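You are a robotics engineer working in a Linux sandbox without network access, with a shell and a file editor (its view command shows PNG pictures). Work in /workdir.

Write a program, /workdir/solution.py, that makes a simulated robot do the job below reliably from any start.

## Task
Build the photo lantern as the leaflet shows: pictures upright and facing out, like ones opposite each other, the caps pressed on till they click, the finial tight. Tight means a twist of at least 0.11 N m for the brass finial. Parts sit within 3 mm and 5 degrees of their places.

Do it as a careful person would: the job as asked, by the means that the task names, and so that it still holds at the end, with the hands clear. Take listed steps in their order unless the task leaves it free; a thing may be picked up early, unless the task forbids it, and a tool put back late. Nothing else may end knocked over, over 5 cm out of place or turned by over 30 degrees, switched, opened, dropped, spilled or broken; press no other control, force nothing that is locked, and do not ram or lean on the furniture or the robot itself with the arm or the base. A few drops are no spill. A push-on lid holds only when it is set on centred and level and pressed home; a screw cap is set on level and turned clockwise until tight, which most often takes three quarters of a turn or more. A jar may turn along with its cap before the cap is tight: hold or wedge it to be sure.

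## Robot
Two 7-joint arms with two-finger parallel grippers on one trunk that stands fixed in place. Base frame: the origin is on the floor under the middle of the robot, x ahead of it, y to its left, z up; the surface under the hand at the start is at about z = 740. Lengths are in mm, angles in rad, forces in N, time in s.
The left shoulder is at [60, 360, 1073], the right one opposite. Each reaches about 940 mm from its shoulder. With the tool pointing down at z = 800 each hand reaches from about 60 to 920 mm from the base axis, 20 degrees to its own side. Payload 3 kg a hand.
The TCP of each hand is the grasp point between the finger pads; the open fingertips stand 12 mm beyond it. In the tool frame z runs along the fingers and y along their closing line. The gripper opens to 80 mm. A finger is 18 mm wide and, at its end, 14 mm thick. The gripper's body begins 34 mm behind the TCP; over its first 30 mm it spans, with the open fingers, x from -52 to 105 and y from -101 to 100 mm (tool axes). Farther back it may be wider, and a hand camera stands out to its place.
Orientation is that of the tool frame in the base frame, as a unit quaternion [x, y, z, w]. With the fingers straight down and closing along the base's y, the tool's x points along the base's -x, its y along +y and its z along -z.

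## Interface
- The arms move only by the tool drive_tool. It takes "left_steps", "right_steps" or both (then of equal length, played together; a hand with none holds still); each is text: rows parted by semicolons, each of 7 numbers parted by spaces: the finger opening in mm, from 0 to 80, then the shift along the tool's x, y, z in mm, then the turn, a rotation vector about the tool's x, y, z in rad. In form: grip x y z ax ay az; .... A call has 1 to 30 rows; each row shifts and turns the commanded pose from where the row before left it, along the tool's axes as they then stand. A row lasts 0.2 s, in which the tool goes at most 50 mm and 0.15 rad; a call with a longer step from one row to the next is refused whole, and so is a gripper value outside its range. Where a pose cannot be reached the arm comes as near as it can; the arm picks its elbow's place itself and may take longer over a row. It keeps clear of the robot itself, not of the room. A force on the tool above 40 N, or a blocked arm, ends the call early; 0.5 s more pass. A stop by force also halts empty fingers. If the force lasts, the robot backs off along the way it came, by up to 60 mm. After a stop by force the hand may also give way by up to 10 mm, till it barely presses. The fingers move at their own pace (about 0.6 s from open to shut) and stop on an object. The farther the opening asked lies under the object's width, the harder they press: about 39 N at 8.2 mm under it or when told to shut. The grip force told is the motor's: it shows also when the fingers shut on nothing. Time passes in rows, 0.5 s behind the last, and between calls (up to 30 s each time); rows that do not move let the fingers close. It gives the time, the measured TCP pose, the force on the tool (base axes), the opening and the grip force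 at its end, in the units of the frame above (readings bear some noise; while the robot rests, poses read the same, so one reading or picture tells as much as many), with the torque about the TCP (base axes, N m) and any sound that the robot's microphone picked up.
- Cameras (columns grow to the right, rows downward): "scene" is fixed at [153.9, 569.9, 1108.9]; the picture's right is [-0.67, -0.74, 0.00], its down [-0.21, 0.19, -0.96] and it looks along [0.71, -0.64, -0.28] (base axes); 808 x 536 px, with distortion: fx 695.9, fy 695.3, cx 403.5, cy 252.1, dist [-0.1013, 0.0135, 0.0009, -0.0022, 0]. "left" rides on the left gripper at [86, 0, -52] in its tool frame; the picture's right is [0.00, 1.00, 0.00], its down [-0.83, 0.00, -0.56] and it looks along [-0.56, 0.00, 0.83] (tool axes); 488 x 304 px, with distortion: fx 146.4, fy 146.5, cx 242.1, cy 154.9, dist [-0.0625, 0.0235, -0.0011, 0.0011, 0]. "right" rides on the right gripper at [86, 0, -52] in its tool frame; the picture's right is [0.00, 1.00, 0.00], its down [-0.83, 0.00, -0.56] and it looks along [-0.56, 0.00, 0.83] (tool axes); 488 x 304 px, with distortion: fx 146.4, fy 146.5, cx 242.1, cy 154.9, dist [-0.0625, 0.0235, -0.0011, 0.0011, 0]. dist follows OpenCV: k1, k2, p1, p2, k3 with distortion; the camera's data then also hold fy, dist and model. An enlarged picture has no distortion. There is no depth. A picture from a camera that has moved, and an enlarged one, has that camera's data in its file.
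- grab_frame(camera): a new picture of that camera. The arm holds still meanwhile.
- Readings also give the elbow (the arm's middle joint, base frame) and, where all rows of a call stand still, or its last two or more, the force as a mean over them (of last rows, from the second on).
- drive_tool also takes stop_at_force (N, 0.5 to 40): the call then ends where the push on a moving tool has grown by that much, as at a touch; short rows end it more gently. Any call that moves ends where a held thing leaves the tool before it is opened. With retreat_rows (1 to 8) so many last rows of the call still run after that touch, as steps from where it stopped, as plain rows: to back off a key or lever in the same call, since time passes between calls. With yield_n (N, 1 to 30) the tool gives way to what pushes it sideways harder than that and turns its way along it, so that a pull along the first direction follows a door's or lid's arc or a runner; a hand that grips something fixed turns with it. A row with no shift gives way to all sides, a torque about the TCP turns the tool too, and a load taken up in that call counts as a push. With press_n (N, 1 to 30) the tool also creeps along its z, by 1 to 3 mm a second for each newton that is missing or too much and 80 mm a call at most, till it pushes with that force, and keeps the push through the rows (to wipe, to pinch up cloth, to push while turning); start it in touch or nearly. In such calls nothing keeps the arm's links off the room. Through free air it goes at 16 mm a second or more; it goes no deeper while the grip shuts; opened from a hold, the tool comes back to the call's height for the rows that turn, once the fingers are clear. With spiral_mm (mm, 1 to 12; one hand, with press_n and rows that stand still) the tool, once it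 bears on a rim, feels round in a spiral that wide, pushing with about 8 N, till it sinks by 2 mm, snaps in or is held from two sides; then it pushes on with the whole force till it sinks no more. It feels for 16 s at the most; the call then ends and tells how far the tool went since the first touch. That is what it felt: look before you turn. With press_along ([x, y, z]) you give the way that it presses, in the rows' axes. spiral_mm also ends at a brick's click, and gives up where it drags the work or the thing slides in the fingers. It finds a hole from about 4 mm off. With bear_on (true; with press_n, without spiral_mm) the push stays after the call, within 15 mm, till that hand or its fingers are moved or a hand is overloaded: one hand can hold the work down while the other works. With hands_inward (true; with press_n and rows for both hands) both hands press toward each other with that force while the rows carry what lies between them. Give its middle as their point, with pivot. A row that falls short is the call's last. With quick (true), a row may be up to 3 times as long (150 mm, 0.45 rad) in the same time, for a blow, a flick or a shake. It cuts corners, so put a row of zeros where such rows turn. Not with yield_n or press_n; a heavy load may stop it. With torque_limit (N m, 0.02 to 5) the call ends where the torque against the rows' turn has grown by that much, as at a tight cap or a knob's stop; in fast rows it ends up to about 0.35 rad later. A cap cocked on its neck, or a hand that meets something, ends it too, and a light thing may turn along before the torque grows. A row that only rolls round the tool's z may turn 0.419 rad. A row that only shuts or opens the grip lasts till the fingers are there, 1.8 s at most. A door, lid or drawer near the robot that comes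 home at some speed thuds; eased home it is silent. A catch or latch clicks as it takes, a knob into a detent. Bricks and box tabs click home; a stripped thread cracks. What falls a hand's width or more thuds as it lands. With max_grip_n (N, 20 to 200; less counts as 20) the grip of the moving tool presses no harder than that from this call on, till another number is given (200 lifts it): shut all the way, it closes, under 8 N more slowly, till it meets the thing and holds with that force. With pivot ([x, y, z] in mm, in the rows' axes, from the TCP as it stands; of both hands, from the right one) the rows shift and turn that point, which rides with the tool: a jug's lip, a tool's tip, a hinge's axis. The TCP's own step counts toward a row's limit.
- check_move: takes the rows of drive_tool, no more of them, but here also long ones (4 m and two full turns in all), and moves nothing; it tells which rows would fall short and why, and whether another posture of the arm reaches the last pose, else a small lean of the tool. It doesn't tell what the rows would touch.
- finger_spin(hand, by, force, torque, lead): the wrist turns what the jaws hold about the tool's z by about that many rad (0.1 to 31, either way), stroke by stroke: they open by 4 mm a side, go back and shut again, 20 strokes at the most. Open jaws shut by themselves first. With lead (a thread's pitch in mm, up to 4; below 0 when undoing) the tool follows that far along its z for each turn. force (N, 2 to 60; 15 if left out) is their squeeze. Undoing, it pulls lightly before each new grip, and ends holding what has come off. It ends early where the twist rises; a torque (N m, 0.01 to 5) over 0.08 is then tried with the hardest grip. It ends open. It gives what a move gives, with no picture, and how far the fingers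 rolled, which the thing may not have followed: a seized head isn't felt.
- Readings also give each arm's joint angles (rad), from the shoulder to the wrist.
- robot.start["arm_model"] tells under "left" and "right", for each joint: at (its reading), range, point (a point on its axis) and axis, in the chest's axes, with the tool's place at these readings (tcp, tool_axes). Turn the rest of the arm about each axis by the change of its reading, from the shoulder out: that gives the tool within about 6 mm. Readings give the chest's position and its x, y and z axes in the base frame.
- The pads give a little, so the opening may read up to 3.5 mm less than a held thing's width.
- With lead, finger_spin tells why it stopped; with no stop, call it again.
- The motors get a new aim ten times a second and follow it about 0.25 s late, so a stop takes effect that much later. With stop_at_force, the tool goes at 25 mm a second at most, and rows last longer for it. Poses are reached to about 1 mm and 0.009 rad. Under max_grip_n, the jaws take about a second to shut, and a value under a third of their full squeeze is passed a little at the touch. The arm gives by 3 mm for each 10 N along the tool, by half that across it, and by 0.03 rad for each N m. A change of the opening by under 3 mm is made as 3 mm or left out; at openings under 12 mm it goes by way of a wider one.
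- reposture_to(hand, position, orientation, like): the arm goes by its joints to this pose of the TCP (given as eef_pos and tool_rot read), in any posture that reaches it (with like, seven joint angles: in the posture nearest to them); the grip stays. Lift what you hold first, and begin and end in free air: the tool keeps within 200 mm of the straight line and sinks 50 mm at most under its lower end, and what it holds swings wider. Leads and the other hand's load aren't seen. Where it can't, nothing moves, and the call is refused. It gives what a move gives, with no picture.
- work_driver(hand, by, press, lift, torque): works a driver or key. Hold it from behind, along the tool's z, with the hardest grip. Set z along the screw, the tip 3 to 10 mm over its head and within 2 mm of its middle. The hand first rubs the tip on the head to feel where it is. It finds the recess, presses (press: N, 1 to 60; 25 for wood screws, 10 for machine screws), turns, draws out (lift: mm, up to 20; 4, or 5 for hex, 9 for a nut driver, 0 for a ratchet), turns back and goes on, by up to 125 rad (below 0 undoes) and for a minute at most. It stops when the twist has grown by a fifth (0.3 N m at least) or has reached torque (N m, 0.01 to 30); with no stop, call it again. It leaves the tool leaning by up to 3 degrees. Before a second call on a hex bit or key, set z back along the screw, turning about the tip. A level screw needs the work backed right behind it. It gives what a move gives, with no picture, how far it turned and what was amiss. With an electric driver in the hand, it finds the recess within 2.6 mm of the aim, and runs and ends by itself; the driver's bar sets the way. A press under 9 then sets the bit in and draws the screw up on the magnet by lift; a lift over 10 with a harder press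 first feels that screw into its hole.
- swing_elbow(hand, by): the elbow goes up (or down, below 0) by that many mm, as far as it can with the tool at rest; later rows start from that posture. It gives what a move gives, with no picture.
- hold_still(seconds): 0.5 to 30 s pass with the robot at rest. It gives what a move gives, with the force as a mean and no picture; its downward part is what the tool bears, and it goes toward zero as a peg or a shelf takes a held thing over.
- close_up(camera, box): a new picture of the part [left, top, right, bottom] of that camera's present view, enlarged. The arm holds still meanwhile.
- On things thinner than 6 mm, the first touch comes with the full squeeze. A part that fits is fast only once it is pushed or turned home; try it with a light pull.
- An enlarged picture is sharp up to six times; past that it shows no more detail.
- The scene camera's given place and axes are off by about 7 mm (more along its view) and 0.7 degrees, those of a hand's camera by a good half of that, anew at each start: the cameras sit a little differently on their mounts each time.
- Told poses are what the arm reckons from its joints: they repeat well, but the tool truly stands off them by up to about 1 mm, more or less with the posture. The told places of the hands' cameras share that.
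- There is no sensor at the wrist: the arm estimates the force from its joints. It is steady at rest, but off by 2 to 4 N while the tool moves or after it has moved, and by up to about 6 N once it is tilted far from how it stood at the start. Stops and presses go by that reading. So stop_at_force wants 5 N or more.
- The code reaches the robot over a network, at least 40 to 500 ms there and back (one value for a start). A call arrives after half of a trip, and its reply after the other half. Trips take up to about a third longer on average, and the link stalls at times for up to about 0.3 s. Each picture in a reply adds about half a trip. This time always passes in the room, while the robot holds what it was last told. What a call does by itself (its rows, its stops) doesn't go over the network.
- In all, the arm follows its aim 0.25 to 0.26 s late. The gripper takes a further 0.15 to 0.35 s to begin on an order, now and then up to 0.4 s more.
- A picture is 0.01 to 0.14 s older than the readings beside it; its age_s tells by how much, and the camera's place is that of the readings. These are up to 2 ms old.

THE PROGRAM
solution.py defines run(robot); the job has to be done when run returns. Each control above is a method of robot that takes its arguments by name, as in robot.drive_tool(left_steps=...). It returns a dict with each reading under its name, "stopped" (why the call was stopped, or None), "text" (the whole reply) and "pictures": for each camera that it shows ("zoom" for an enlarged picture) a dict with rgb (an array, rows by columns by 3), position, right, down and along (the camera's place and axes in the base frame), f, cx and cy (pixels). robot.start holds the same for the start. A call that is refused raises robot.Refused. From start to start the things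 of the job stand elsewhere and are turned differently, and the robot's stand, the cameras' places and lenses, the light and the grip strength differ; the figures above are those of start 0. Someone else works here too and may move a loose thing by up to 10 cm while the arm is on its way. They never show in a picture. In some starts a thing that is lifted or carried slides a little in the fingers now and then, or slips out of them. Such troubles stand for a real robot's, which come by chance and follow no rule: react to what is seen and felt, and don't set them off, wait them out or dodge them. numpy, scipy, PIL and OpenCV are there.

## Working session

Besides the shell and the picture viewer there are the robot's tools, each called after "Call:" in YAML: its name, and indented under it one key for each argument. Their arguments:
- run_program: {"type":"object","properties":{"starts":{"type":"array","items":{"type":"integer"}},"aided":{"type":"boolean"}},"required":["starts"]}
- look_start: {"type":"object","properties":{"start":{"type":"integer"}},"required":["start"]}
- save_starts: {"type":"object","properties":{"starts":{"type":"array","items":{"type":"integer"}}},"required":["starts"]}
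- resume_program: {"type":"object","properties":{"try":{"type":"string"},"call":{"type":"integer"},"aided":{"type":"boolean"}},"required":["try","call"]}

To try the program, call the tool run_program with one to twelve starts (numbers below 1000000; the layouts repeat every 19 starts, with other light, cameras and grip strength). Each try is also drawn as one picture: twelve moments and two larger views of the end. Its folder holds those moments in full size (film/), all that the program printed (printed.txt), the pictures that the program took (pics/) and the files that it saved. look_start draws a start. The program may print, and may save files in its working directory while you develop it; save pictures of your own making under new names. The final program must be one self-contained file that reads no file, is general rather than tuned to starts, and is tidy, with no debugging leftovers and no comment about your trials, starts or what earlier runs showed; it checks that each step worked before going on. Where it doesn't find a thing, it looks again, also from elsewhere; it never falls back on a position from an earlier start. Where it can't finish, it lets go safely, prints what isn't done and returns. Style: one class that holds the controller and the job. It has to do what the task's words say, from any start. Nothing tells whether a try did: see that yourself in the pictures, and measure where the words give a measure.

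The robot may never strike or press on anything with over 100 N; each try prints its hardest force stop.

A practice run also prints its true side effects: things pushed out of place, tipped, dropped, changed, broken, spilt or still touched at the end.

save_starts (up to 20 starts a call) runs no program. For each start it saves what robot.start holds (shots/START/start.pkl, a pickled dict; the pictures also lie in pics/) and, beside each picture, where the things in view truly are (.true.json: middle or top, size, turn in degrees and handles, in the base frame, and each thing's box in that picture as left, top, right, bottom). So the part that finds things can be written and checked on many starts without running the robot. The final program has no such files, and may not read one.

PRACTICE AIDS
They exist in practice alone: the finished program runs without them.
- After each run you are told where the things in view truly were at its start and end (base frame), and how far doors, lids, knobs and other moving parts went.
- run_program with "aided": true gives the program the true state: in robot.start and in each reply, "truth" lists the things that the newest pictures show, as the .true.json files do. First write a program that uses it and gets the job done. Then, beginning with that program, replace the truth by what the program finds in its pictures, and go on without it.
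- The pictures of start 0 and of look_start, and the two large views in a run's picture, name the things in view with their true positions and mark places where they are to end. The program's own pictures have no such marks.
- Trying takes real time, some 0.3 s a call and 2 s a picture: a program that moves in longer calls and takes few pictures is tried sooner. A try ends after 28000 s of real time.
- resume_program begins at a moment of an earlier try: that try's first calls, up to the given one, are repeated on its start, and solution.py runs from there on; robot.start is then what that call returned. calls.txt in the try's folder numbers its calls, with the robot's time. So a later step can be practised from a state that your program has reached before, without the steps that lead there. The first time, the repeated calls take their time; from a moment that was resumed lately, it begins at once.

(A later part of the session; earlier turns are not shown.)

```bash
cd /workdir/dev; cat p3_fit.py p4_find.py
```

```text
# ---------------------------------------------------------------- fitting shapes to pictures

def make_view(picture, camera, tool_at=None):
    """An undistorted picture with its camera's told pose and its light, warmth and green channels."""
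    told, tool = pose(picture["position"]), None
    told[:3, :3] = Rotation.from_matrix(np.array([picture[k] for k in ("right", "down", "along")]).T).as_matrix()
    if tool_at is not None:
        tool = told @ inv(CAMERA_MOUNT)
        tool[:3, 3] = tool_at
        told = tool @ CAMERA_MOUNT
    rgb = picture["rgb"].astype(np.float32)
    mix = np.array([[1 / 3, 1 / 3, 1 / 3], [0.5, 0, -0.5], [-0.25, 0.5, -0.25]], np.float32)
    return Record(camera=camera, told=told, T=told, tool=tool, f=picture["f"], rgb=rgb,
                  centre=np.array([picture["cx"], picture["cy"]]), size=np.array(rgb.shape[1::-1]),
                  channels=cv2.GaussianBlur(rgb @ mix.T, (0, 0), 0.8))


def project(view, points):
    """Pixels and depths of points in the base frame."""
    local = place(inv(view.T), points)
    depth = local[..., 2]
    return view.centre + view.f * local[..., :2] / np.maximum(depth, 1.0)[..., None], depth


def sample(image, pixels):
    pixels = pixels.astype(np.float32)
    return cv2.remap(image, pixels[..., 0], pixels[..., 1], cv2.INTER_LINEAR, borderMode=cv2.BORDER_REPLICATE)


def sighting(view, shape, T, moves, others=()):
    """A shape expected at T in a view. moves: (unknown's name, its frame, sign); others may hide it."""
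    return Record(view=view, shape=shape, T=T, moves=list(moves), others=list(others))


def moved(s, values):
    T = s.T
    for name, frame, sign in s.moves:
        step = pose(values[name][:3], values[name][3:])
        T = frame @ (step if sign > 0 else inv(step)) @ inv(frame) @ T
    return pose(T[:3, 3], turn_of(T))


def scan_edges(s, values, radius):
    """How strong an edge the picture shows at each pixel across the shape's expected edges."""
    view, T = s.view, moved(s, values)
    eye = view.T[:3, 3]
    scale = view.f / max(np.linalg.norm(T[:3, 3] - eye), 60.0)
    local, ways, tone = outline(s.shape, place(inv(T), eye), max(0.7, 7 / scale))
    points = place(T, local)
    pixels, depth = project(view, points)
    keep = (depth > 20) & (pixels > 4).all(axis=1) & (pixels < view.size - 5).all(axis=1)
    for shape, U in s.others:
        if keep.any():
            back = inv(U)
            ends = points[keep] - 2.5 * unit(points[keep] - eye)
            keep[keep] = ~blocked(shape, place(back, eye), place(back, ends), -0.3)
    if keep.sum() < 3:
        return None
    local, points, pixels, depth, tone = local[keep], points[keep], pixels[keep], depth[keep], tone[keep]
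    along = unit(project(view, points + 0.1 * ways[keep] @ T[:3, :3].T)[0] - pixels)
    normal = np.c_[-along[:, 1], along[:, 0]]
    reach = np.maximum(radius * view.f / depth, 2.0)
    half = int(min(reach.max(), 120)) + 3
    offsets = np.arange(-half, half + 1)
    line = pixels[:, None] + offsets[None, :, None] * normal[:, None]
    profile = np.mean([sample(view.channels, line + d * along[:, None]) for d in (-2.5, -1.2, 0, 1.2, 2.5)], axis=0)
    slope = np.gradient(profile, axis=1)
    signed = np.maximum((slope * tone[:, None]).sum(axis=2), 0)
    strength = np.where(tone.any(axis=1)[:, None], signed, np.linalg.norm(slope, axis=2))
    return Record(sighting=s, local=local, pixels=pixels, normal=normal, reach=reach, offsets=offsets,
                  strength=strength, scale=view.f / depth, outer=tone.any(axis=1))


def edge_slopes(scan, values, columns):
    """The edges' present offsets in pixels, and how these change with each unknown."""
    s = scan.sighting
    points = place(moved(s, values), scan.local)
    pixels, depth = project(s.view, points)
    ray = (pixels - s.view.centre) / s.view.f
    push = np.c_[scan.normal, -(scan.normal * ray).sum(axis=1)] @ s.view.T[:3, :3].T * (s.view.f / depth)[:, None]
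    J = np.zeros((len(points), 6 * len(columns)))
    for name, frame, sign in s.moves:
        k = 6 * columns.index(name)
        J[:, k:k + 3] += sign * push @ frame[:3, :3]
        J[:, k + 3:k + 6] += sign * np.cross(points - frame[:3, 3], push) @ frame[:3, :3]
    return ((pixels - scan.pixels) * scan.normal).sum(axis=1), J


def pick_edges(scan):
    """For each edge point the offset of the likeliest edge in the picture, and how clear that is."""
    g, rows = scan.strength, np.arange(len(scan.strength))
    peak = (g >= np.roll(g, 1, axis=1)) & (g > np.roll(g, -1, axis=1))
    nearness = scan.offsets / scan.reach[:, None]
    merit = np.where(peak & (np.abs(nearness) <= 1), g / (g + 12) * np.exp(-0.7 * nearness ** 2), 0)
    merit[:, [0, -1]] = 0
    k = np.clip(merit.argmax(axis=1), 1, g.shape[1] - 2)
    before, best, after = g[rows, k - 1], g[rows, k], g[rows, k + 1]
    offset = scan.offsets[k] + np.clip(0.5 * (after - before) / np.maximum(2 * best - before - after, 1e-6), -1, 1)
    return offset, np.where(merit.max(axis=1) > 0, best ** 2 / (best ** 2 + 3.0 ** 2), 0)


def vote(sightings, values, name, spans, radius):
    """Set one unknown to the point of a grid (spans: axis -> (half width, step)) with most edge support."""
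    columns = list(values)
    axes = [np.arange(-int(w / d), int(w / d) + 1) * d for w, d in spans.values()]
    grid = np.array(list(itertools.product(*axes)), np.float32)
    support = np.zeros(len(grid))
    for s in sightings:
        scan = scan_edges(s, values, radius)
        if scan is None:
            continue
        J = edge_slopes(scan, values, columns)[1][:, [6 * columns.index(name) + axis for axis in spans]]
        blur = 0.4 * np.abs(J * [d for _, d in spans.values()]).max(axis=1).mean()
        clear = ndimage.maximum_filter1d(scan.strength / (scan.strength + 8), 1 + 2 * int(blur), axis=1)
        clear = ndimage.gaussian_filter1d(clear, max(blur, 0.7), axis=1)
        some = np.arange(0, len(J), 1 + len(J) // 400)
        k = np.clip(np.rint(grid @ J[some].T).astype(int) - scan.offsets[0], 0, len(scan.offsets) - 1)
        support += clear[some, k].sum(axis=1) * len(J) / len(some)
    values[name][list(spans)] += grid[support.argmax()]


def refine(sightings, values, spreads, radii):
    """Robust least squares of the unknowns (six numbers each, with these prior spreads) on the edges.

    Leaves in each sighting how many edge points it has and what share of them the picture bears out.
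    """
    columns = [name for name in values if any(name == move[0] for s in sightings for move in s.moves)]
    spread = np.maximum(np.concatenate([spreads[name] for name in columns]), 1e-7)
    x = np.concatenate([values[name] for name in columns])
    H = np.eye(len(x))
    for radius in radii:
        scans = [scan for scan in (scan_edges(s, values, radius) for s in sightings) if scan is not None]
        picks = [pick_edges(scan) for scan in scans]
        for s in sightings:
            s.count, s.share = 0, 0.0
        for tolerance in (0.5, 0.3, 0.2):
            H, g = np.eye(len(x)), -x / spread
            for scan, (offset, clarity) in zip(scans, picks):
                now, J = edge_slopes(scan, values, columns)
                miss = offset - now
                weight = clarity / (1 + (miss / np.maximum(tolerance * scan.reach, 0.6)) ** 2) / 2.0 ** 2
                J = J * spread
                H += J.T @ (J * weight[:, None])
                g += J.T @ (miss * weight)
                good = (np.abs(miss) < np.maximum(0.4 * scan.scale, 1.0)) & (clarity > 0.3)
                counted = scan.outer if scan.outer.sum() >= 10 else np.ones(len(good), bool)
                scan.sighting.count, scan.sighting.share = int(counted.sum()), float(good[counted].mean())
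            x = x + np.linalg.solve(H, g) * spread
            values.update({name: x[6 * i:6 * i + 6].copy() for i, name in enumerate(columns)})
    doubt = np.sqrt(np.diag(np.linalg.inv(H))) * spread
    return {name: doubt[6 * i:6 * i + 6] for i, name in enumerate(columns)}


def support_of(sightings, blind=0.0):
    """The share of the expected edges that the pictures bear out; blind where next to none is in view."""
    total = sum(s.count for s in sightings)
    return sum(s.count * s.share for s in sightings) / total if total >= 12 else blind


# ---------------------------------------------------------------- finding things by their colours

WORK_X, WORK_Y, CELL = (530.0, 1060.0), (-470.0, 470.0), 2.0


def circle(r, z, n=8):
    return [(r * math.cos(a), r * math.sin(a), z) for a in np.arange(n) * 2 * math.pi / n]


def square(r, z, along=(-0.8, 0.0, 0.8)):
    return [p for a in along for p in ((r, a * r, z), (-r, a * r, z), (a * r, r, z), (a * r, -r, z))]


def sheet(ys, zs, lean=0.0):
    return [(z * math.sin(lean), y, z * math.cos(lean)) for y in ys for z in zs]


# For each kind: the height of its foot over the table, the turns to try, and where colours are (+) or are not (-).
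LOOKS = {
    "base": (0, np.arange(-45, 45, 6), [("wood", 1, square(58, 24) + square(32, 24, [0])), ("dark", 0.5, circle(22, 28)),
                                       ("wood", -0.7, square(72, 24))]),
    "frame": (8, np.arange(-45, 45, 6), [("wood", 1, square(53, 8) + square(38, 8)), ("wood", -0.6, square(66, 8)),
                                        ("wood", -0.8, square(20, 8))]),
    "roof": (0, np.arange(-45, 45, 6), [("dark", 1, square(31, 12) + square(18, 24)), ("dark", -0.9, square(44, 8))]),
    "post": (12, [0], [("dark", 1, [p for z in (8, 28, 48, 68, 88) for p in circle(4, z, 4)]),
                       ("dark", -0.5, [p for z in (16, 48, 80) for p in circle(20, z)]),
                       ("dark", -0.3, [(0, 0, 110)]), ("wood", 0.5, circle(14, 0))]),
    "cap": (0, [0], [("brass", 1, circle(3.5, 8)), ("brass", -0.8, circle(15, 8)), ("wood", -0.8, circle(18, 8))]),
    "finial": (0, [0], [("brass", 1, circle(9.5, 4) + circle(3, 20, 4)), ("wood", -0.8, circle(26, 8))]),
    "light": (0, [0], [("pale", 1, circle(15, 22) + circle(9, 22)), ("pale", -0.9, circle(30, 16))]),
    "tube": (0, [0], [("pale", 1, circle(26.5, 70, 16)), ("pale", -0.6, circle(35, 70, 16)), ("wood", -1, circle(18, 40)),
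                      ("pale", -0.3, circle(19, 70))]),
    "hills": (8, np.arange(-42, 43, 7), [("sky", 0.5, sheet((-35, 0, 20, 35), (72, 82))),
                                        ("green", 0.5, sheet((-35, -12, 12, 35), (20, 32))),
                                        ("sky", -0.4, sheet((-45, 45), (64, 80)) + sheet((-20, 20), [94])),
                                        ("green", -0.4, sheet((-45, 45), (20, 32)) + sheet((-20, 20), [8]))]),
    "dog": (8, np.arange(-42, 43, 7), [("pink", 0.7, sheet([-36], (64, 72, 82)) + sheet((-24, -12, 0, 36), [84])),
                                      ("dark", 0.3, sheet((-32, 34), (24, 40))), ("pale", 0.2, sheet((-8, 4), (20, 32))),
                                      ("pink", -0.5, sheet((-45, 45), (64, 80)) + sheet((-20, 20), [94]))]),
    "leaflet": (0, np.arange(-20, 21, 4), [("pale", 1, sheet(range(-200, 201, 25), (5, 12, 40), LEAFLET_LEAN)),
                                          ("pale", -1, sheet(range(-200, 201, 25), [-10], 1.5)),
                                          ("pale", -0.3, sheet((-225, 225), (12, 40), LEAFLET_LEAN))]),
}


def colour_plan(views, table, masks):
    """Views from one place, laid on the table's plane and told apart by colour against the table's own.

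    The fingers are left out, and so is what lies behind each set of points in masks.
    """
    origin, size = np.array([WORK_X[0] - 80, WORK_Y[0] - 180]), (650, 400)
    y, x = np.meshgrid(np.arange(size[0]) * CELL + origin[1], np.arange(size[1]) * CELL + origin[0])
    ground = np.stack([x, y, np.full_like(x, table)], axis=-1)
    total, weight = np.zeros(x.shape + (3,)), np.zeros(x.shape)
    for view in views:
        free = np.ones(view.rgb.shape[:2], np.float32)
        fingers = [place(view.tool, list(itertools.product(*box))) for box in hand_boxes(view.opening)[:4]]
        for points in fingers + masks:
            pixels, depth = project(view, points)
            if depth.min() > 10:
                cv2.fillConvexPoly(free, cv2.convexHull(pixels.astype(np.int32)), 0.0)
        pixels, depth = project(view, ground)
        inside = (depth > 20) & (pixels > 1).all(axis=2) & (pixels < view.size - 2).all(axis=2)
        share = inside * sample(free, pixels) * view.f ** 2
        total += share[..., None] * sample(cv2.GaussianBlur(view.rgb, (0, 0), 0.7), pixels)
        weight += share
    seen = weight > 1
    rgb = total / np.maximum(weight, 1)[..., None]
    top = seen & (x > 570) & (x < 920) & (np.abs(y) < 400)
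    top = rgb[top if top.sum() > 500 else seen] + 1
    grey = top.mean(axis=1, keepdims=True)
    rgb = rgb / (np.median(top / grey, axis=0) * np.median(grey))
    r, g, b = np.moveaxis(rgb, 2, 0)
    light, whole = rgb.mean(axis=2), rgb.sum(axis=2) + 0.3
    warmth, greenness = (r - b) / whole, (g - (r + b) / 2) / whole

    def above(value, low, high):
        return np.clip((value - low) / (high - low), 0, 1)

    maps = dict(wood=above(warmth, 0.10, 0.18) * above(greenness, -0.06, -0.03) * above((r - g) / whole, 0.0, 0.03),
                brass=above((g - b) / whole, 0.11, 0.18) * above((r - g) / whole, 0.0, 0.03),
                dark=above(-light, -0.72, -0.55) * above(-np.abs(warmth), -0.2, -0.12),
                pale=above(light, 1.15, 1.4) * above(-np.abs(warmth), -0.16, -0.1),
                green=above(greenness, 0.05, 0.1) * above((g - r) / whole, 0.0, 0.04),
                sky=above(-warmth, 0.03, 0.08) * above(light, 0.7, 0.9),
                pink=above((r - g) / whole, 0.04, 0.08) * above(-(g - b) / whole, -0.06, -0.03),
                seen=1.0)
    return Record(views=views, eye=views[0].T[:3, 3], table=table, origin=origin,
                  maps={name: (share * seen).astype(np.float32) for name, share in maps.items()})


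def propose(plans, kind, count):
    """The likeliest places of a kind of thing in some colour plans, as (score, pose); near views count most."""
    foot, turns, probes = LOOKS[kind]
    pad = 120
    nx, ny = (int((span[1] - span[0]) / CELL) for span in (WORK_X, WORK_Y))
    corner = np.array([WORK_X[0], WORK_Y[0]])
    cells = corner + CELL * np.moveaxis(np.indices((nx + 2 * pad, ny + 2 * pad)) - pad, 0, 2)
    nearness = [((((cells - plan.eye[:2]) / 300) ** 2).sum(axis=2) + 1).astype(np.float32) ** -1.5 for plan in plans]

    def lifted(plan, colour, z):
        k = (plan.eye[2] - plan.table) / max(plan.eye[2] - plan.table - z, 20.0)
        shift = (plan.eye[:2] + k * (corner - pad * CELL - plan.eye[:2]) - plan.origin) / CELL
        return cv2.warpAffine(plan.maps[colour], np.array([[k, 0, shift[1]], [0, k, shift[0]]]),
                              cells.shape[1::-1], flags=cv2.INTER_LINEAR | cv2.WARP_INVERSE_MAP)

    @functools.lru_cache(64)
    def level(colour, z):
        shown, seen = (sum(w * lifted(plan, c, z) for plan, w in zip(plans, nearness)) for c in (colour, "seen"))
        return shown / (seen + 1e-4)

    best, best_turn = np.full((nx, ny), -9.0, np.float32), np.zeros((nx, ny))
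    for turn in np.array(turns) * DEG:
        score = np.zeros((nx, ny), np.float32)
        for colour, weight, points in probes:
            for x, y, z in place(upright(0, 0, foot, turn), points):
                i, j = pad + round(x / CELL), pad + round(y / CELL)
                score += weight / len(points) * level(colour, 2 * round(z / 2))[i:i + nx, j:j + ny]
        best_turn[score > best] = turn
        best = np.maximum(best, score)
    best = cv2.GaussianBlur(best, (0, 0), 0.8)
    found = []
    while len(found) < count and best.max() > 0.2:
        i, j = np.unravel_index(best.argmax(), best.shape)
        found.append((float(best[i, j]), upright(*cells[pad + i, pad + j], plans[0].table + foot, best_turn[i, j])))
        cv2.circle(best, (int(j), int(i)), int(max(np.abs(SKINS[kind][:, :2]).max() * 0.8, 20) / CELL), -9.0, -1)
    return found
```

```bash
cd /workdir/dev; sed -n 1,480p p5_job.py
```

```text
# ---------------------------------------------------------------- the job

def part(count, seats, entry, height, width, folds, yaws=(0,), spots=((0, 0),), spare=14, tilt=50, score=0.6, rest=2.3):
    """A kind of part. entry and rest: how far over its seat it first meets the lantern, and at most comes to
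    rest. height, spots, yaws and tilt: where and how it is held. folds: into how many like turns it falls."""
    return Record(**locals())


SIDES = [upright(0, 0, DECK, k * 90 * DEG) @ pose((-ROD, 0, 0)) for k in range(4)]
PANE = dict(entry=POST_TOP - DECK, height=84.5, width=2.4, folds=1, yaws=(90, -90), spare=10, score=0.55,
            spots=[(0, 0), (0, -18), (0, 18)])
KIT = {
    "base": part(1, [], 0, POST_TOP + 13, 5, 1, yaws=range(0, 360, 30), tilt=15, score=0.4),
    "light": part(1, [pose((0, 0, DECK))], 7.3, 20.5, 37.8, 24),
    "tube": part(1, [pose((0, 0, DECK))], 7.3, 62, 56, 24, score=0.4),
    "post": part(4, [pose((*at, POCKET_FLOOR)) for at in CORNERS], ROD_TOP - POCKET_FLOOR, 86, 18, 4, score=0.9),
    "dog": part(2, SIDES, **PANE),
    "hills": part(2, SIDES, **PANE),
    "frame": part(1, [pose((0, 0, POST_TOP))], ROD_TOP - POST_TOP, 6.5, 25, 4, yaws=(90, -90), spots=[(45.5, 0)]),
    "cap": part(4, [pose((*at, FRAME_TOP)) for at in CORNERS], ROD_TOP - FRAME_TOP, 14.5, 14.8, 24, rest=3.0),
    "roof": part(1, [pose((0, 0, FRAME_TOP - 7))], 7, 43.5, 21.6, 4, yaws=range(0, 90, 15)),
    "finial": part(1, [pose((0, 0, NECK_TOP))], 8.2, 13.5, 24, 24, tilt=0, rest=7.2),
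}
STEPS = ("light", "tube", "post", "dog", "hills", "frame", "cap", "roof", "finial")
PANES = ("dog", "hills")
FULL_STRETCH, EASY_STRETCH = 712.0, 700.0
MOUNT_SPREAD = np.array([4, 4, 6, 0.005, 0.005, 0.005])
SCENE_SPREAD = np.array([16, 16, 16, 0.012, 0.012, 0.012])
POSE_SPREAD = np.array([0.3, 0.3, 0.3, 0.0007, 0.0007, 0.0007])
AIM_SCATTER = np.diag([0.4, 0.4, 0.4, 0.003, 0.003, 0.003]) ** 2
STILL = np.zeros(6)
Setback = RuntimeError


def item(kind, T):
    """A thing on the bench; once built in, seat is its pose on the base and fast tells that it needs no more."""
    return Record(kind=kind, T=T, seat=None, fast=False)


class LanternBuilder:
    """Finds the kit, then takes one part after the other, lines it up by eye and seats it by feel."""

    def __init__(self, robot):
        self.robot = robot
        self.state = dict(robot.start)
        self.lenses = {name: dict(picture, rgb=None, size=np.array(picture["rgb"].shape[1::-1]))
                       for name, picture in robot.start["pictures"].items()}
        self.mounts = {name: np.zeros(6) for name in self.lenses}
        self.scene_helps = False
        self.hands = []
        for name, side in (("left", 1), ("right", -1)):
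            shoulder = np.add(robot.start["chest position"], robot.start["arm_model"][name]["point"][1])
            self.hands.append(Record(name=name, side=side, shoulder=shoulder, grip=80.0, load=None, hold=None,
                                     plan=None, calibrated=False))
            self.forget_aim(self.hands[-1])
        self.table = 740.0
        self.things = []
        self.base = None
        self.rack_drawn = False
        self.heard = ""

    # ------------------------------------------------------------ moving

    def call(self, control, **arguments):
        try:
            reply = getattr(self.robot, control)(**arguments)
        except self.robot.Refused as refusal:
            raise Setback(f"{control} was refused: {refusal}") from refusal
        self.state.update(reply)
        self.heard += str(reply.get("heard", ""))
        for hand in self.hands:
            if hand.load:
                hand.load.T = self.tool(hand) @ hand.hold
        return reply

    def read(self, hand, name):
        return self.state[f"{hand.name}_{name}"]

    def tool(self, hand):
        return pose(self.read(hand, "eef_pos"), Rotation.from_quat(self.read(hand, "tool_rot")).as_rotvec())

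    def forget_aim(self, hand):
        hand.aim, hand.doubt = self.tool(hand), AIM_SCATTER.copy()

    def note_aim(self, hand, aim):
        """The joints stop in small steps round the commanded pose: a Kalman filter keeps track of the latter."""
        carry = np.eye(6)
        carry[:3, 3:] = np.cross(np.eye(3), aim[:3, 3] - hand.aim[:3, 3]).T
        doubt = carry @ hand.doubt @ carry.T + 0.01 * AIM_SCATTER
        T = self.tool(hand)
        miss = np.r_[T[:3, 3] - aim[:3, 3], turn_of(T @ inv(aim))]
        if miss @ np.linalg.solve(doubt + AIM_SCATTER, miss) > 45:
            return self.forget_aim(hand)
        gain = doubt @ np.linalg.inv(doubt + AIM_SCATTER)
        fix = gain @ miss
        hand.aim, hand.doubt = pose(aim[:3, 3] + fix[:3], fix[3:]) @ pose(-aim[:3, 3]) @ aim, doubt - gain @ doubt

    def grips(self, hand, kind):
        """Whether the fingers stand as wide as they do on such a thing."""
        return max(KIT[kind].width - 5, 0.5) < self.read(hand, "width") < KIT[kind].width + 2

    def drive(self, hand, rows, **options):
        """Play rows; gives why they were stopped, or None."""
        for first in range(0, len(rows), 30):
            some = rows[first:first + 30]
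            text = ";".join(" ".join(f"{v:.6f}" for v in (hand.grip, *row)) for row in some)
            stopped = self.call("drive_tool", **{hand.name + "_steps": text}, **options)["stopped"]
            if stopped or "press_n" in options:
                self.forget_aim(hand)
            elif np.any(some):
                self.note_aim(hand, functools.reduce(np.matmul, [pose(row[:3], row[3:]) for row in some], hand.aim))
            if hand.load and not self.grips(hand, hand.load.kind):
                hand.load = None
                self.leave_in_seat(hand.plan)
                raise Setback(f"the {hand.plan.thing.kind} has slipped out")
            if stopped:
                return stopped
        return None

    def go(self, hand, path, step=45.0, **options):
        """Straight from pose to pose, at most step mm a row."""
        T, rows = hand.aim, []
        for goal in path:
            distance, angle = gap(T, goal)
            n = max(1, math.ceil(distance / step), math.ceil(angle / 0.14))
            shift, turn = (goal[:3, 3] - T[:3, 3]) / n, turn_of(inv(T) @ goal) / n
            for _ in range(n):
                rows.append((*(shift @ T[:3, :3]), *turn))
                T = pose(shift) @ T @ pose(turn=turn)
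        return self.drive(hand, rows + [STILL] * (0 if options else 2), **options)

    def set_grip(self, hand, opening):
        hand.grip = min(80.0, opening)
        self.drive(hand, [STILL] * 2)

    def press(self, hand, force, rows, **options):
        """Push straight down with this force for so many rows."""
        down = [float(v) for v in -UP @ self.tool(hand)[:3, :3]]
        self.drive(hand, [STILL] * rows, press_n=force, press_along=down, **options)

    @staticmethod
    def stretch(hand, T):
        """How far the wrist has to be from the shoulder for this tool pose."""
        away = T[:3, 3] - 207 * T[:3, 2] - hand.shoulder
        along = away @ T[:3, 2]
        return math.hypot(along, np.linalg.norm(away - along * T[:3, 2]) - 88)

    @staticmethod
    def twist(hand, T):
        """The tool's heading, and how far that is from the middle of the last joint's range."""
        away = T[:3, 3] - hand.shoulder
        middle = math.atan2(away[1], away[0]) - hand.side * 45 * DEG
        off = wrap(math.atan2(-T[0, 1], T[1, 1]) - middle)
        return middle + off, off

    def drawn_in(self, hand, T, limit=FULL_STRETCH - 12):
        """The pose, drawn toward the shoulder as far as the arm's length and the leaflet ask."""
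        back = pose((*(5 * unit(hand.shoulder[:2] - T[:2, 3])), 0))
        for _ in range(60):
            if self.stretch(hand, T) < limit and self.nearness(T, hand.grip, self.all_of("leaflet")) > 12:
                break
            T = back @ T
        return T

    def lifted(self, hand, T):
        """The pose, raised till the hand and its load pass over everything on the bench."""
        points = hand_corners(hand.grip)
        if hand.load:
            points = np.vstack([points, place(hand.hold, SKINS[hand.load.kind])])
        tops = [place(thing.T, SKINS[thing.kind])[:, 2].max() for thing in self.lying_about() if thing.kind != "leaflet"]
        return raised(T, max(0.0, max(tops + [self.table + ROD_TOP]) + 18 - place(T, points)[:, 2].min()))

    def raise_elbow(self, hand):
        """An elbow drifts sideways from move to move: swing it back up, so that it keeps off the wall."""
        lift, swivel = self.read(hand, "joint angles")[1:3]
        if abs(swivel) > 0.3 and lift > 0.3:
            self.call("swing_elbow", hand=hand.name, by=100)
            self.forget_aim(hand)

    def travel(self, hand, goal):
        """Up, across and down to just over goal, turning the way that the last joint allows."""
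        here = hand.aim
        ends = [self.lifted(hand, T) for T in (here, goal)]
        yaws = [self.twist(hand, T)[0] for T in ends]
        first, last = (pose(turn=(0, 0, -yaw))[:3, :3] @ T[:3, :3] for yaw, T in zip(yaws, ends))
        swing = Rotation.from_matrix(first.T @ last).as_rotvec()
        n = 1 + int(max(gap(*ends)[0] / 42, (abs(yaws[1] - yaws[0]) + np.linalg.norm(swing)) / 0.15))
        path = [self.drawn_in(hand, ends[0], FULL_STRETCH)] if gap(here, ends[0])[0] > 1 else []
        for s in np.arange(1, n) / n:
            T = upright(*(ends[0][:3, 3] * (1 - s) + ends[1][:3, 3] * s), yaws[0] * (1 - s) + yaws[1] * s)
            T[:3, :3] = T[:3, :3] @ first @ pose(turn=swing * s)[:3, :3]
            path.append(self.drawn_in(hand, self.lifted(hand, T)))
        path.append(self.drawn_in(hand, ends[1], FULL_STRETCH + 1))
        stopped = self.go(hand, path)
        if stopped:
            raise Setback(f"stopped on the way: {stopped}")
        if gap(self.tool(hand), path[-1])[0] > 8:
            raise Setback("the arm does not get there")
        self.raise_elbow(hand)

    def park(self, hand):
        rest = tool_pose((470, 330, self.table + 500) if hand.side > 0 else (600, -320, self.table + 400))
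        if gap(self.tool(hand), rest)[0] > 20:
            self.travel(hand, rest)

    def other(self, hand):
        return self.hands[hand is self.hands[0]]

    # ------------------------------------------------------------ looking

    def lying_about(self):
        return [thing for thing in self.things if all(thing is not hand.load for hand in self.hands)]

    def snap(self, camera, points, margin=10.0):
        """An enlarged picture that takes in these points."""
        lens = self.lenses[camera]
        hand = next((hand for hand in self.hands if hand.name == camera), None)
        if hand:
            told = self.tool(hand) @ CAMERA_MOUNT
        else:
            told = pose(lens["position"])
            told[:3, :3] = np.array([lens[k] for k in ("right", "down", "along")]).T
        error = pose(self.mounts[camera][:3], self.mounts[camera][3:])
        local = place(inv(told @ error), np.reshape(points, (-1, 3)))
        depth = np.maximum(local[:, 2:], 20.0)
        ray = np.clip(local[:, :2] / depth, -1.7, 1.7)
        r2 = (ray ** 2).sum(axis=1, keepdims=True)
        pixels = (lens["cx"], lens["cy"]) + lens["f"] * ray * (1 + lens["dist"][0] * r2 + lens["dist"][1] * r2 ** 2)
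        border = lens["f"] * margin / depth
        low, high = (np.clip(p, 0, lens["size"]) for p in ((pixels - border).min(axis=0), (pixels + border).max(axis=0)))
        half = lens["size"] / 2 * np.clip(((high - low) / lens["size"]).max(), 1 / 6, 0.62)
        middle = np.clip((low + high) / 2, half, lens["size"] - half)
        picture = self.call("close_up", camera=camera, box=[int(v) for v in (*(middle - half), *(middle + half))])
        view = make_view(picture["pictures"]["zoom"], camera, self.read(hand, "eef_pos") if hand else None)
        view.T = view.told @ error
        view.opening = self.read(hand, "width") if hand else None
        view.hands = [(hand_shape(self.read(h, "width"), h is hand), self.tool(h)) for h in self.hands]
        return view

    def snap_thing(self, camera, thing, margin=10.0):
        return self.snap(camera, place(thing.T, SKINS[thing.kind][::5]), margin)

    def sight(self, view, thing, moves):
        """A thing as it should show in a view, with whatever may stand in its way."""
        eye, middle = view.T[:3, 3], thing.T[:3, 3]
        line = eye + np.outer(np.linspace(0, 1, 25), middle - eye)
        others = [(SHAPES[other.kind], other.T) for other in self.things if other is not thing
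                  and np.linalg.norm(line - other.T[:3, 3], axis=1).min() < 190 and other.kind != "leaflet"]
        return sighting(view, SHAPES[thing.kind], thing.T, moves, others + view.hands)

    def shift_thing(self, thing, T):
        """Note a thing's new pose; what is built on the base goes along with it."""
        if thing is self.base:
            for other in self.things:
                if other.seat is not None:
                    other.T = T @ inv(thing.T) @ other.T
        thing.T = T

    def locate(self, thing, views, reach, turn=0.12, rise=0.0, lean=0.0, blind=0.0):
        """Fit a thing's pose to views, looking so far round its present one; gives the pose and its support."""
        spans = {0: (reach, reach / 8), 1: (reach, reach / 8)}
        if KIT[thing.kind].folds <= 4:
            spans[5] = (turn, turn / 4 if turn < 0.3 else 0.1)
        if rise > 1:
            spans[2] = (rise, 1.0)
        lean_x = 0.0 if thing.kind in PANES and not lean else lean
        lean_y = max(lean, 0.03) if thing.kind in PANES else lean
        values = {"thing": np.zeros(6)}
        sightings = [self.sight(view, thing, [("thing", thing.T, 1)]) for view in views]
        vote(sightings, values, "thing", spans, 1.5 * max(reach, rise) + 30 * min(turn, 0.2))
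        spread = np.array([reach, reach, max(rise, 0.3), lean_x, lean_y, turn if 5 in spans else 0])
        refine(sightings, values, {"thing": spread}, (2.5, 1.5, 1.0, 0.7))
        self.judge(sightings, values)
        return moved(sightings[0], values), support_of(sightings, blind)

    def judge(self, sightings, values):
        return support_of(sightings)

    def survey(self, attempt=0):
        """Colour plans of the bench, from both sides, by the hands that are free."""
        free = [hand for hand in self.hands if not hand.load]
        x, y = ((620, 190), (660, 260), (570, 130))[attempt % 3]
        plans = []
        for side in (1, -1):
            hand = max(free, key=lambda hand: hand.side * side)
            self.park(self.other(hand))
            hand.grip = 80.0
            across = side * y if hand.side == side else side * 40
            self.travel(hand, tool_pose((x, across, self.table + 290), tilt=12 * DEG))
            views = [self.snap(hand.name, [(ahead, across + aside, self.table + 20)], margin)
                     for ahead, margin in ((650, 135), (880, 135)) for aside in (-250, 0, 230)]
            plans.append(colour_plan(views, self.table, self.known_to_be_in_the_way()))
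        return plans

    def known_to_be_in_the_way(self):
        """Points all over the lantern's parts and the hands' loads, which aren't to be taken for loose things."""
        return [place(thing.T, SKINS[thing.kind]) for thing in self.things
                if thing.seat is not None or any(thing is hand.load for hand in self.hands)]

    def find(self, kind, plans, count):
        """Add up to count things of a kind, at the best places in the plans that nothing else takes."""
        views = [view for plan in plans for view in plan.views]
        found = []
        for score, T in propose(plans, kind, count + 6):
            thing = item(kind, T)
            if score > KIT[kind].score and not self.taken(thing, found):
                thing.T, support = self.locate(thing, views, 8, 0.8 if kind == "post" else 0.12)
                thing.merit = score + support * (kind not in ("cap", "finial"))
                if (support > 0.5 or kind != "frame") and not self.taken(thing, found):
                    found.append(thing)
        self.things += sorted(found, key=lambda thing: -thing.merit)[:count]

    def taken(self, thing, more):
        """Whether a thing's place is within another one, or behind the leaflet."""
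        for other in self.lying_about() + more:
            at = place(inv(other.T), thing.T[:3, 3])
            size = np.abs(SKINS[other.kind][:, :2]).max(axis=0)
            if other.kind == "leaflet":
                if at[0] > -10 and abs(at[1]) < size[1] + 60:
                    return True
            elif other.kind in KIT and (np.abs(at[:2]) < size + 6).all():
                return True
        return False

    def find_base(self):
        """Look for the base where it was, then all over the bench; gives the plans that show it."""
        for attempt in range(3):
            plans = self.survey(attempt)
            views = [view for plan in plans for view in plan.views]
            places = [T for score, T in propose(plans, "base", 4) if score > KIT["base"].score or self.base]
            known = self.base and self.base.T
            if self.base:
                places = [known] + [T @ pose(turn=(0, 0, 90 * DEG * round(yaw_of(inv(T) @ known) / (90 * DEG))))
                                    for T in places]
            base, fits = self.base or item("base", np.eye(4)), []
            self.things = [thing for thing in self.things if thing is base or thing.seat is not None
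                           or thing.kind not in KIT or any(thing is hand.load for hand in self.hands)]
            for T in places:
                self.shift_thing(base, T)
                fits.append(self.locate(base, views, 8))
            T, support = max(fits, key=lambda fit: fit[1], default=(None, 0))
            if self.base:
                self.shift_thing(base, T if support > 0.5 else known)
            elif support > 0.5:
                base.T, self.base = T, base
                self.things.append(base)
            if support > 0.5:
                return plans
        raise Setback("the base is not to be seen")

    def find_leaflet(self, plans):
        places = [T for _, T in propose(plans, "leaflet", 6) if T[0, 3] > self.base.T[0, 3] + 50]
        if places and not self.all_of("leaflet"):
            self.things.append(item("leaflet", places[0] @ pose(turn=(0, LEAFLET_LEAN, 0))))

    def take_stock(self):
        """Find the base and every part that is still loose."""
        plans = self.find_base()
        for attempt in (1, 2, None):
            for kind in ("frame", "roof", "tube", "light", "dog", "hills", "post", "finial", "cap"):
                if self.missing(kind):
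                    self.find(kind, plans, self.missing(kind))
            if attempt is None or not any(self.missing(kind) for kind in STEPS):
                break
            plans = self.survey(attempt)
        for holder, kinds in (("rail", PANES), ("board", ("post",))):
            standing = self.loose(*kinds)
            if len(standing) == 4 or not self.all_of(holder):
                self.things = [thing for thing in self.things if thing.kind != holder]
                self.things += [item(holder, upright(*thing.T[:3, 3], yaw_of(thing.T))) for thing in standing]

    def all_of(self, *kinds):
        return [thing for thing in self.things if thing.kind in kinds]

    def loose(self, *kinds):
        return [thing for thing in self.lying_about() if thing.kind in kinds and thing.seat is None]

    def missing(self, kind):
        return KIT[kind].count - len(self.all_of(kind))

    # ------------------------------------------------------------ learning how the cameras sit

    def calibrate_on_fingers(self, hand):
        sightings = []
        for opening in (40, 80):
            self.set_grip(hand, opening)
            self.call("hold_still", seconds=0.5)
            for side in (1, -1):
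                view = self.snap(hand.name, place(self.tool(hand), (0, side * (opening / 2 + 5), 0)), 26)
                sightings.append(sighting(view, finger_marks(view.opening), view.tool, [("mount", view.told, -1)]))
        values = {"mount": np.zeros(6)}
        for s in sightings:
            s.view.T = s.view.told
        vote(sightings, values, "mount", {0: (12.8, 0.8), 1: (12.8, 0.8), 2: (19.5, 1.5)}, 22)
        refine(sightings, values, {"mount": MOUNT_SPREAD}, (2, 1.5, 1, 0.6))
        if self.judge(sightings, values) < 0.7:
            raise Setback(f"the {hand.name} camera does not show the fingers")
        self.mounts[hand.name] = values["mount"]
        return sightings

    def calibrate_on_base(self, hand, sightings):
        """Views of the base from four sides tell how the camera is turned on its mount."""
        self.park(self.other(hand))
        values, spreads = {"mount": self.mounts[hand.name].copy(), "base": np.zeros(6)}, {"mount": MOUNT_SPREAD}
        spreads["base"] = np.array([3, 3, 3, 0, 0, 0.02])
        sightings, base = list(sightings), self.base.T
        for n, (x, y, yaw, tilt) in enumerate([(-100, 0, 0, 28), (-70, -20, 50, 10), (-40, 30, 0, 0), (-30, 70, -85, 5)]):
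            at = base[:3, 3] + (x, y * hand.side, 225)
            self.travel(hand, self.drawn_in(hand, tool_pose(at, yaw * hand.side * DEG, tilt * DEG)))
            views = [self.snap_thing(hand.name, self.base, 4), self.snap(hand.name, base[:3, 3] + 64 * UP, 45)]
            T, support = self.locate(self.base, views, 6, 0.04)
            if support < 0.75 or gap(T, base)[0] > (4 if n else 9):
                raise Setback("the base has moved")
            base = self.base.T = T if n == 0 else base
            values[n], spreads[n] = np.zeros(6), POSE_SPREAD
            for view in views:
                view.T = view.told
                moves = [("base", base, 1), (n, pose(view.tool[:3, 3]), -1), ("mount", view.told, -1)]
                sightings.append(sighting(view, SHAPES["base"], base, moves, view.hands))
        refine(sightings, values, spreads, (3, 2, 1.5, 1, 0.8))
        self.judge(sightings[-2:], values)
        self.mounts[hand.name] = values["mount"]
        self.base.T = base @ pose(values["base"][:3], values["base"][3:])
        self.table = self.base.T[2, 3]

    def calibrate_scene(self):
        views = [self.snap_thing("scene", self.base, 30)]
        values = {"mount": np.zeros(6)}
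        sightings = [self.sight(view, self.base, [("mount", view.told, -1)]) for view in views]
        vote(sightings, values, "mount", {0: (32, 0.8), 1: (32, 0.8)}, 45)
        refine(sightings, values, {"mount": SCENE_SPREAD}, (4, 3, 2, 1.5, 1, 0.7))
        self.mounts["scene"] = values["mount"]
        self.scene_helps = self.judge(sightings, values) > 0.55

    def get_ready(self):
        """Calibrate what cameras still need it, then find the kit."""
        fresh = [hand for hand in self.hands if not hand.calibrated]
        for hand in fresh:
            self.travel(hand, tool_pose((620, 190 * hand.side, self.table + 290), tilt=12 * DEG))
        fingers = {hand.name: self.calibrate_on_fingers(hand) for hand in fresh}
        if fresh:
            self.find_leaflet(self.find_base())
        for hand in fresh[::-1]:
            self.calibrate_on_base(hand, fingers[hand.name])
            hand.calibrated = True
        self.take_stock()
        if not self.scene_helps and not any(thing.seat is not None for thing in self.things):
            self.park(self.hands[0])
            self.calibrate_scene()

    # ------------------------------------------------------------ choosing a hand and a grip

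    @staticmethod
    def nearness(T, opening, things):
        """How near the hand comes to these things on its way straight down to T."""
        back = inv(T)
        points = [place(back @ thing.T, SKINS[thing.kind]) for thing in things
                  if np.linalg.norm(thing.T[:3, 3] - T[:3, 3]) < (700 if thing.kind == "leaflet" else 330)]
        points = np.vstack(points + [np.zeros((0, 3))])
        near = np.abs(points[:, :2] - (28, 0)) < (100 + 130 * abs(T[2, 0]), 122)
        return box_distance(hand_boxes(opening), points[near.all(axis=1) & (points[:, 2] < 32)], -T[2, :3])

    def clearance(self, T, opening, things):
        """The same, also to the table, the wall on the right and what lies at the bench's left end."""
        x, y, z = place(T, hand_corners(opening)).T
        room = min(z.min() - self.table + 2, y.min() - WORK_Y[0], np.maximum(WORK_Y[1] - y, z - self.table - 90).min())
        return min(room, self.nearness(T, opening, things)) if room > 0 else room

    def strain(self, hand, T, rise):
        """How awkward a tool pose is for the arm, with the way straight up from it; infinite out of reach."""
        stretch = max(self.stretch(hand, raised(T, h)) for h in (0, rise))
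        twist = abs(self.twist(hand, T)[1]) / DEG
        if stretch > FULL_STRETCH or twist > 152:
            return math.inf
        return (max(stretch - 685, 0) / 14) ** 2 + (max(twist - 90, 0) / 45) ** 2 + (stretch + twist) / 400

    def easiest(self, hand, thing, T, grip, rise, leans=(0,)):
        """The least awkward of the like ways to put the tool to a thing at T, as (effort, tool pose)."""
        kit, ways, best = KIT[thing.kind], [], (math.inf, None)
        things = [other for other in self.things
```

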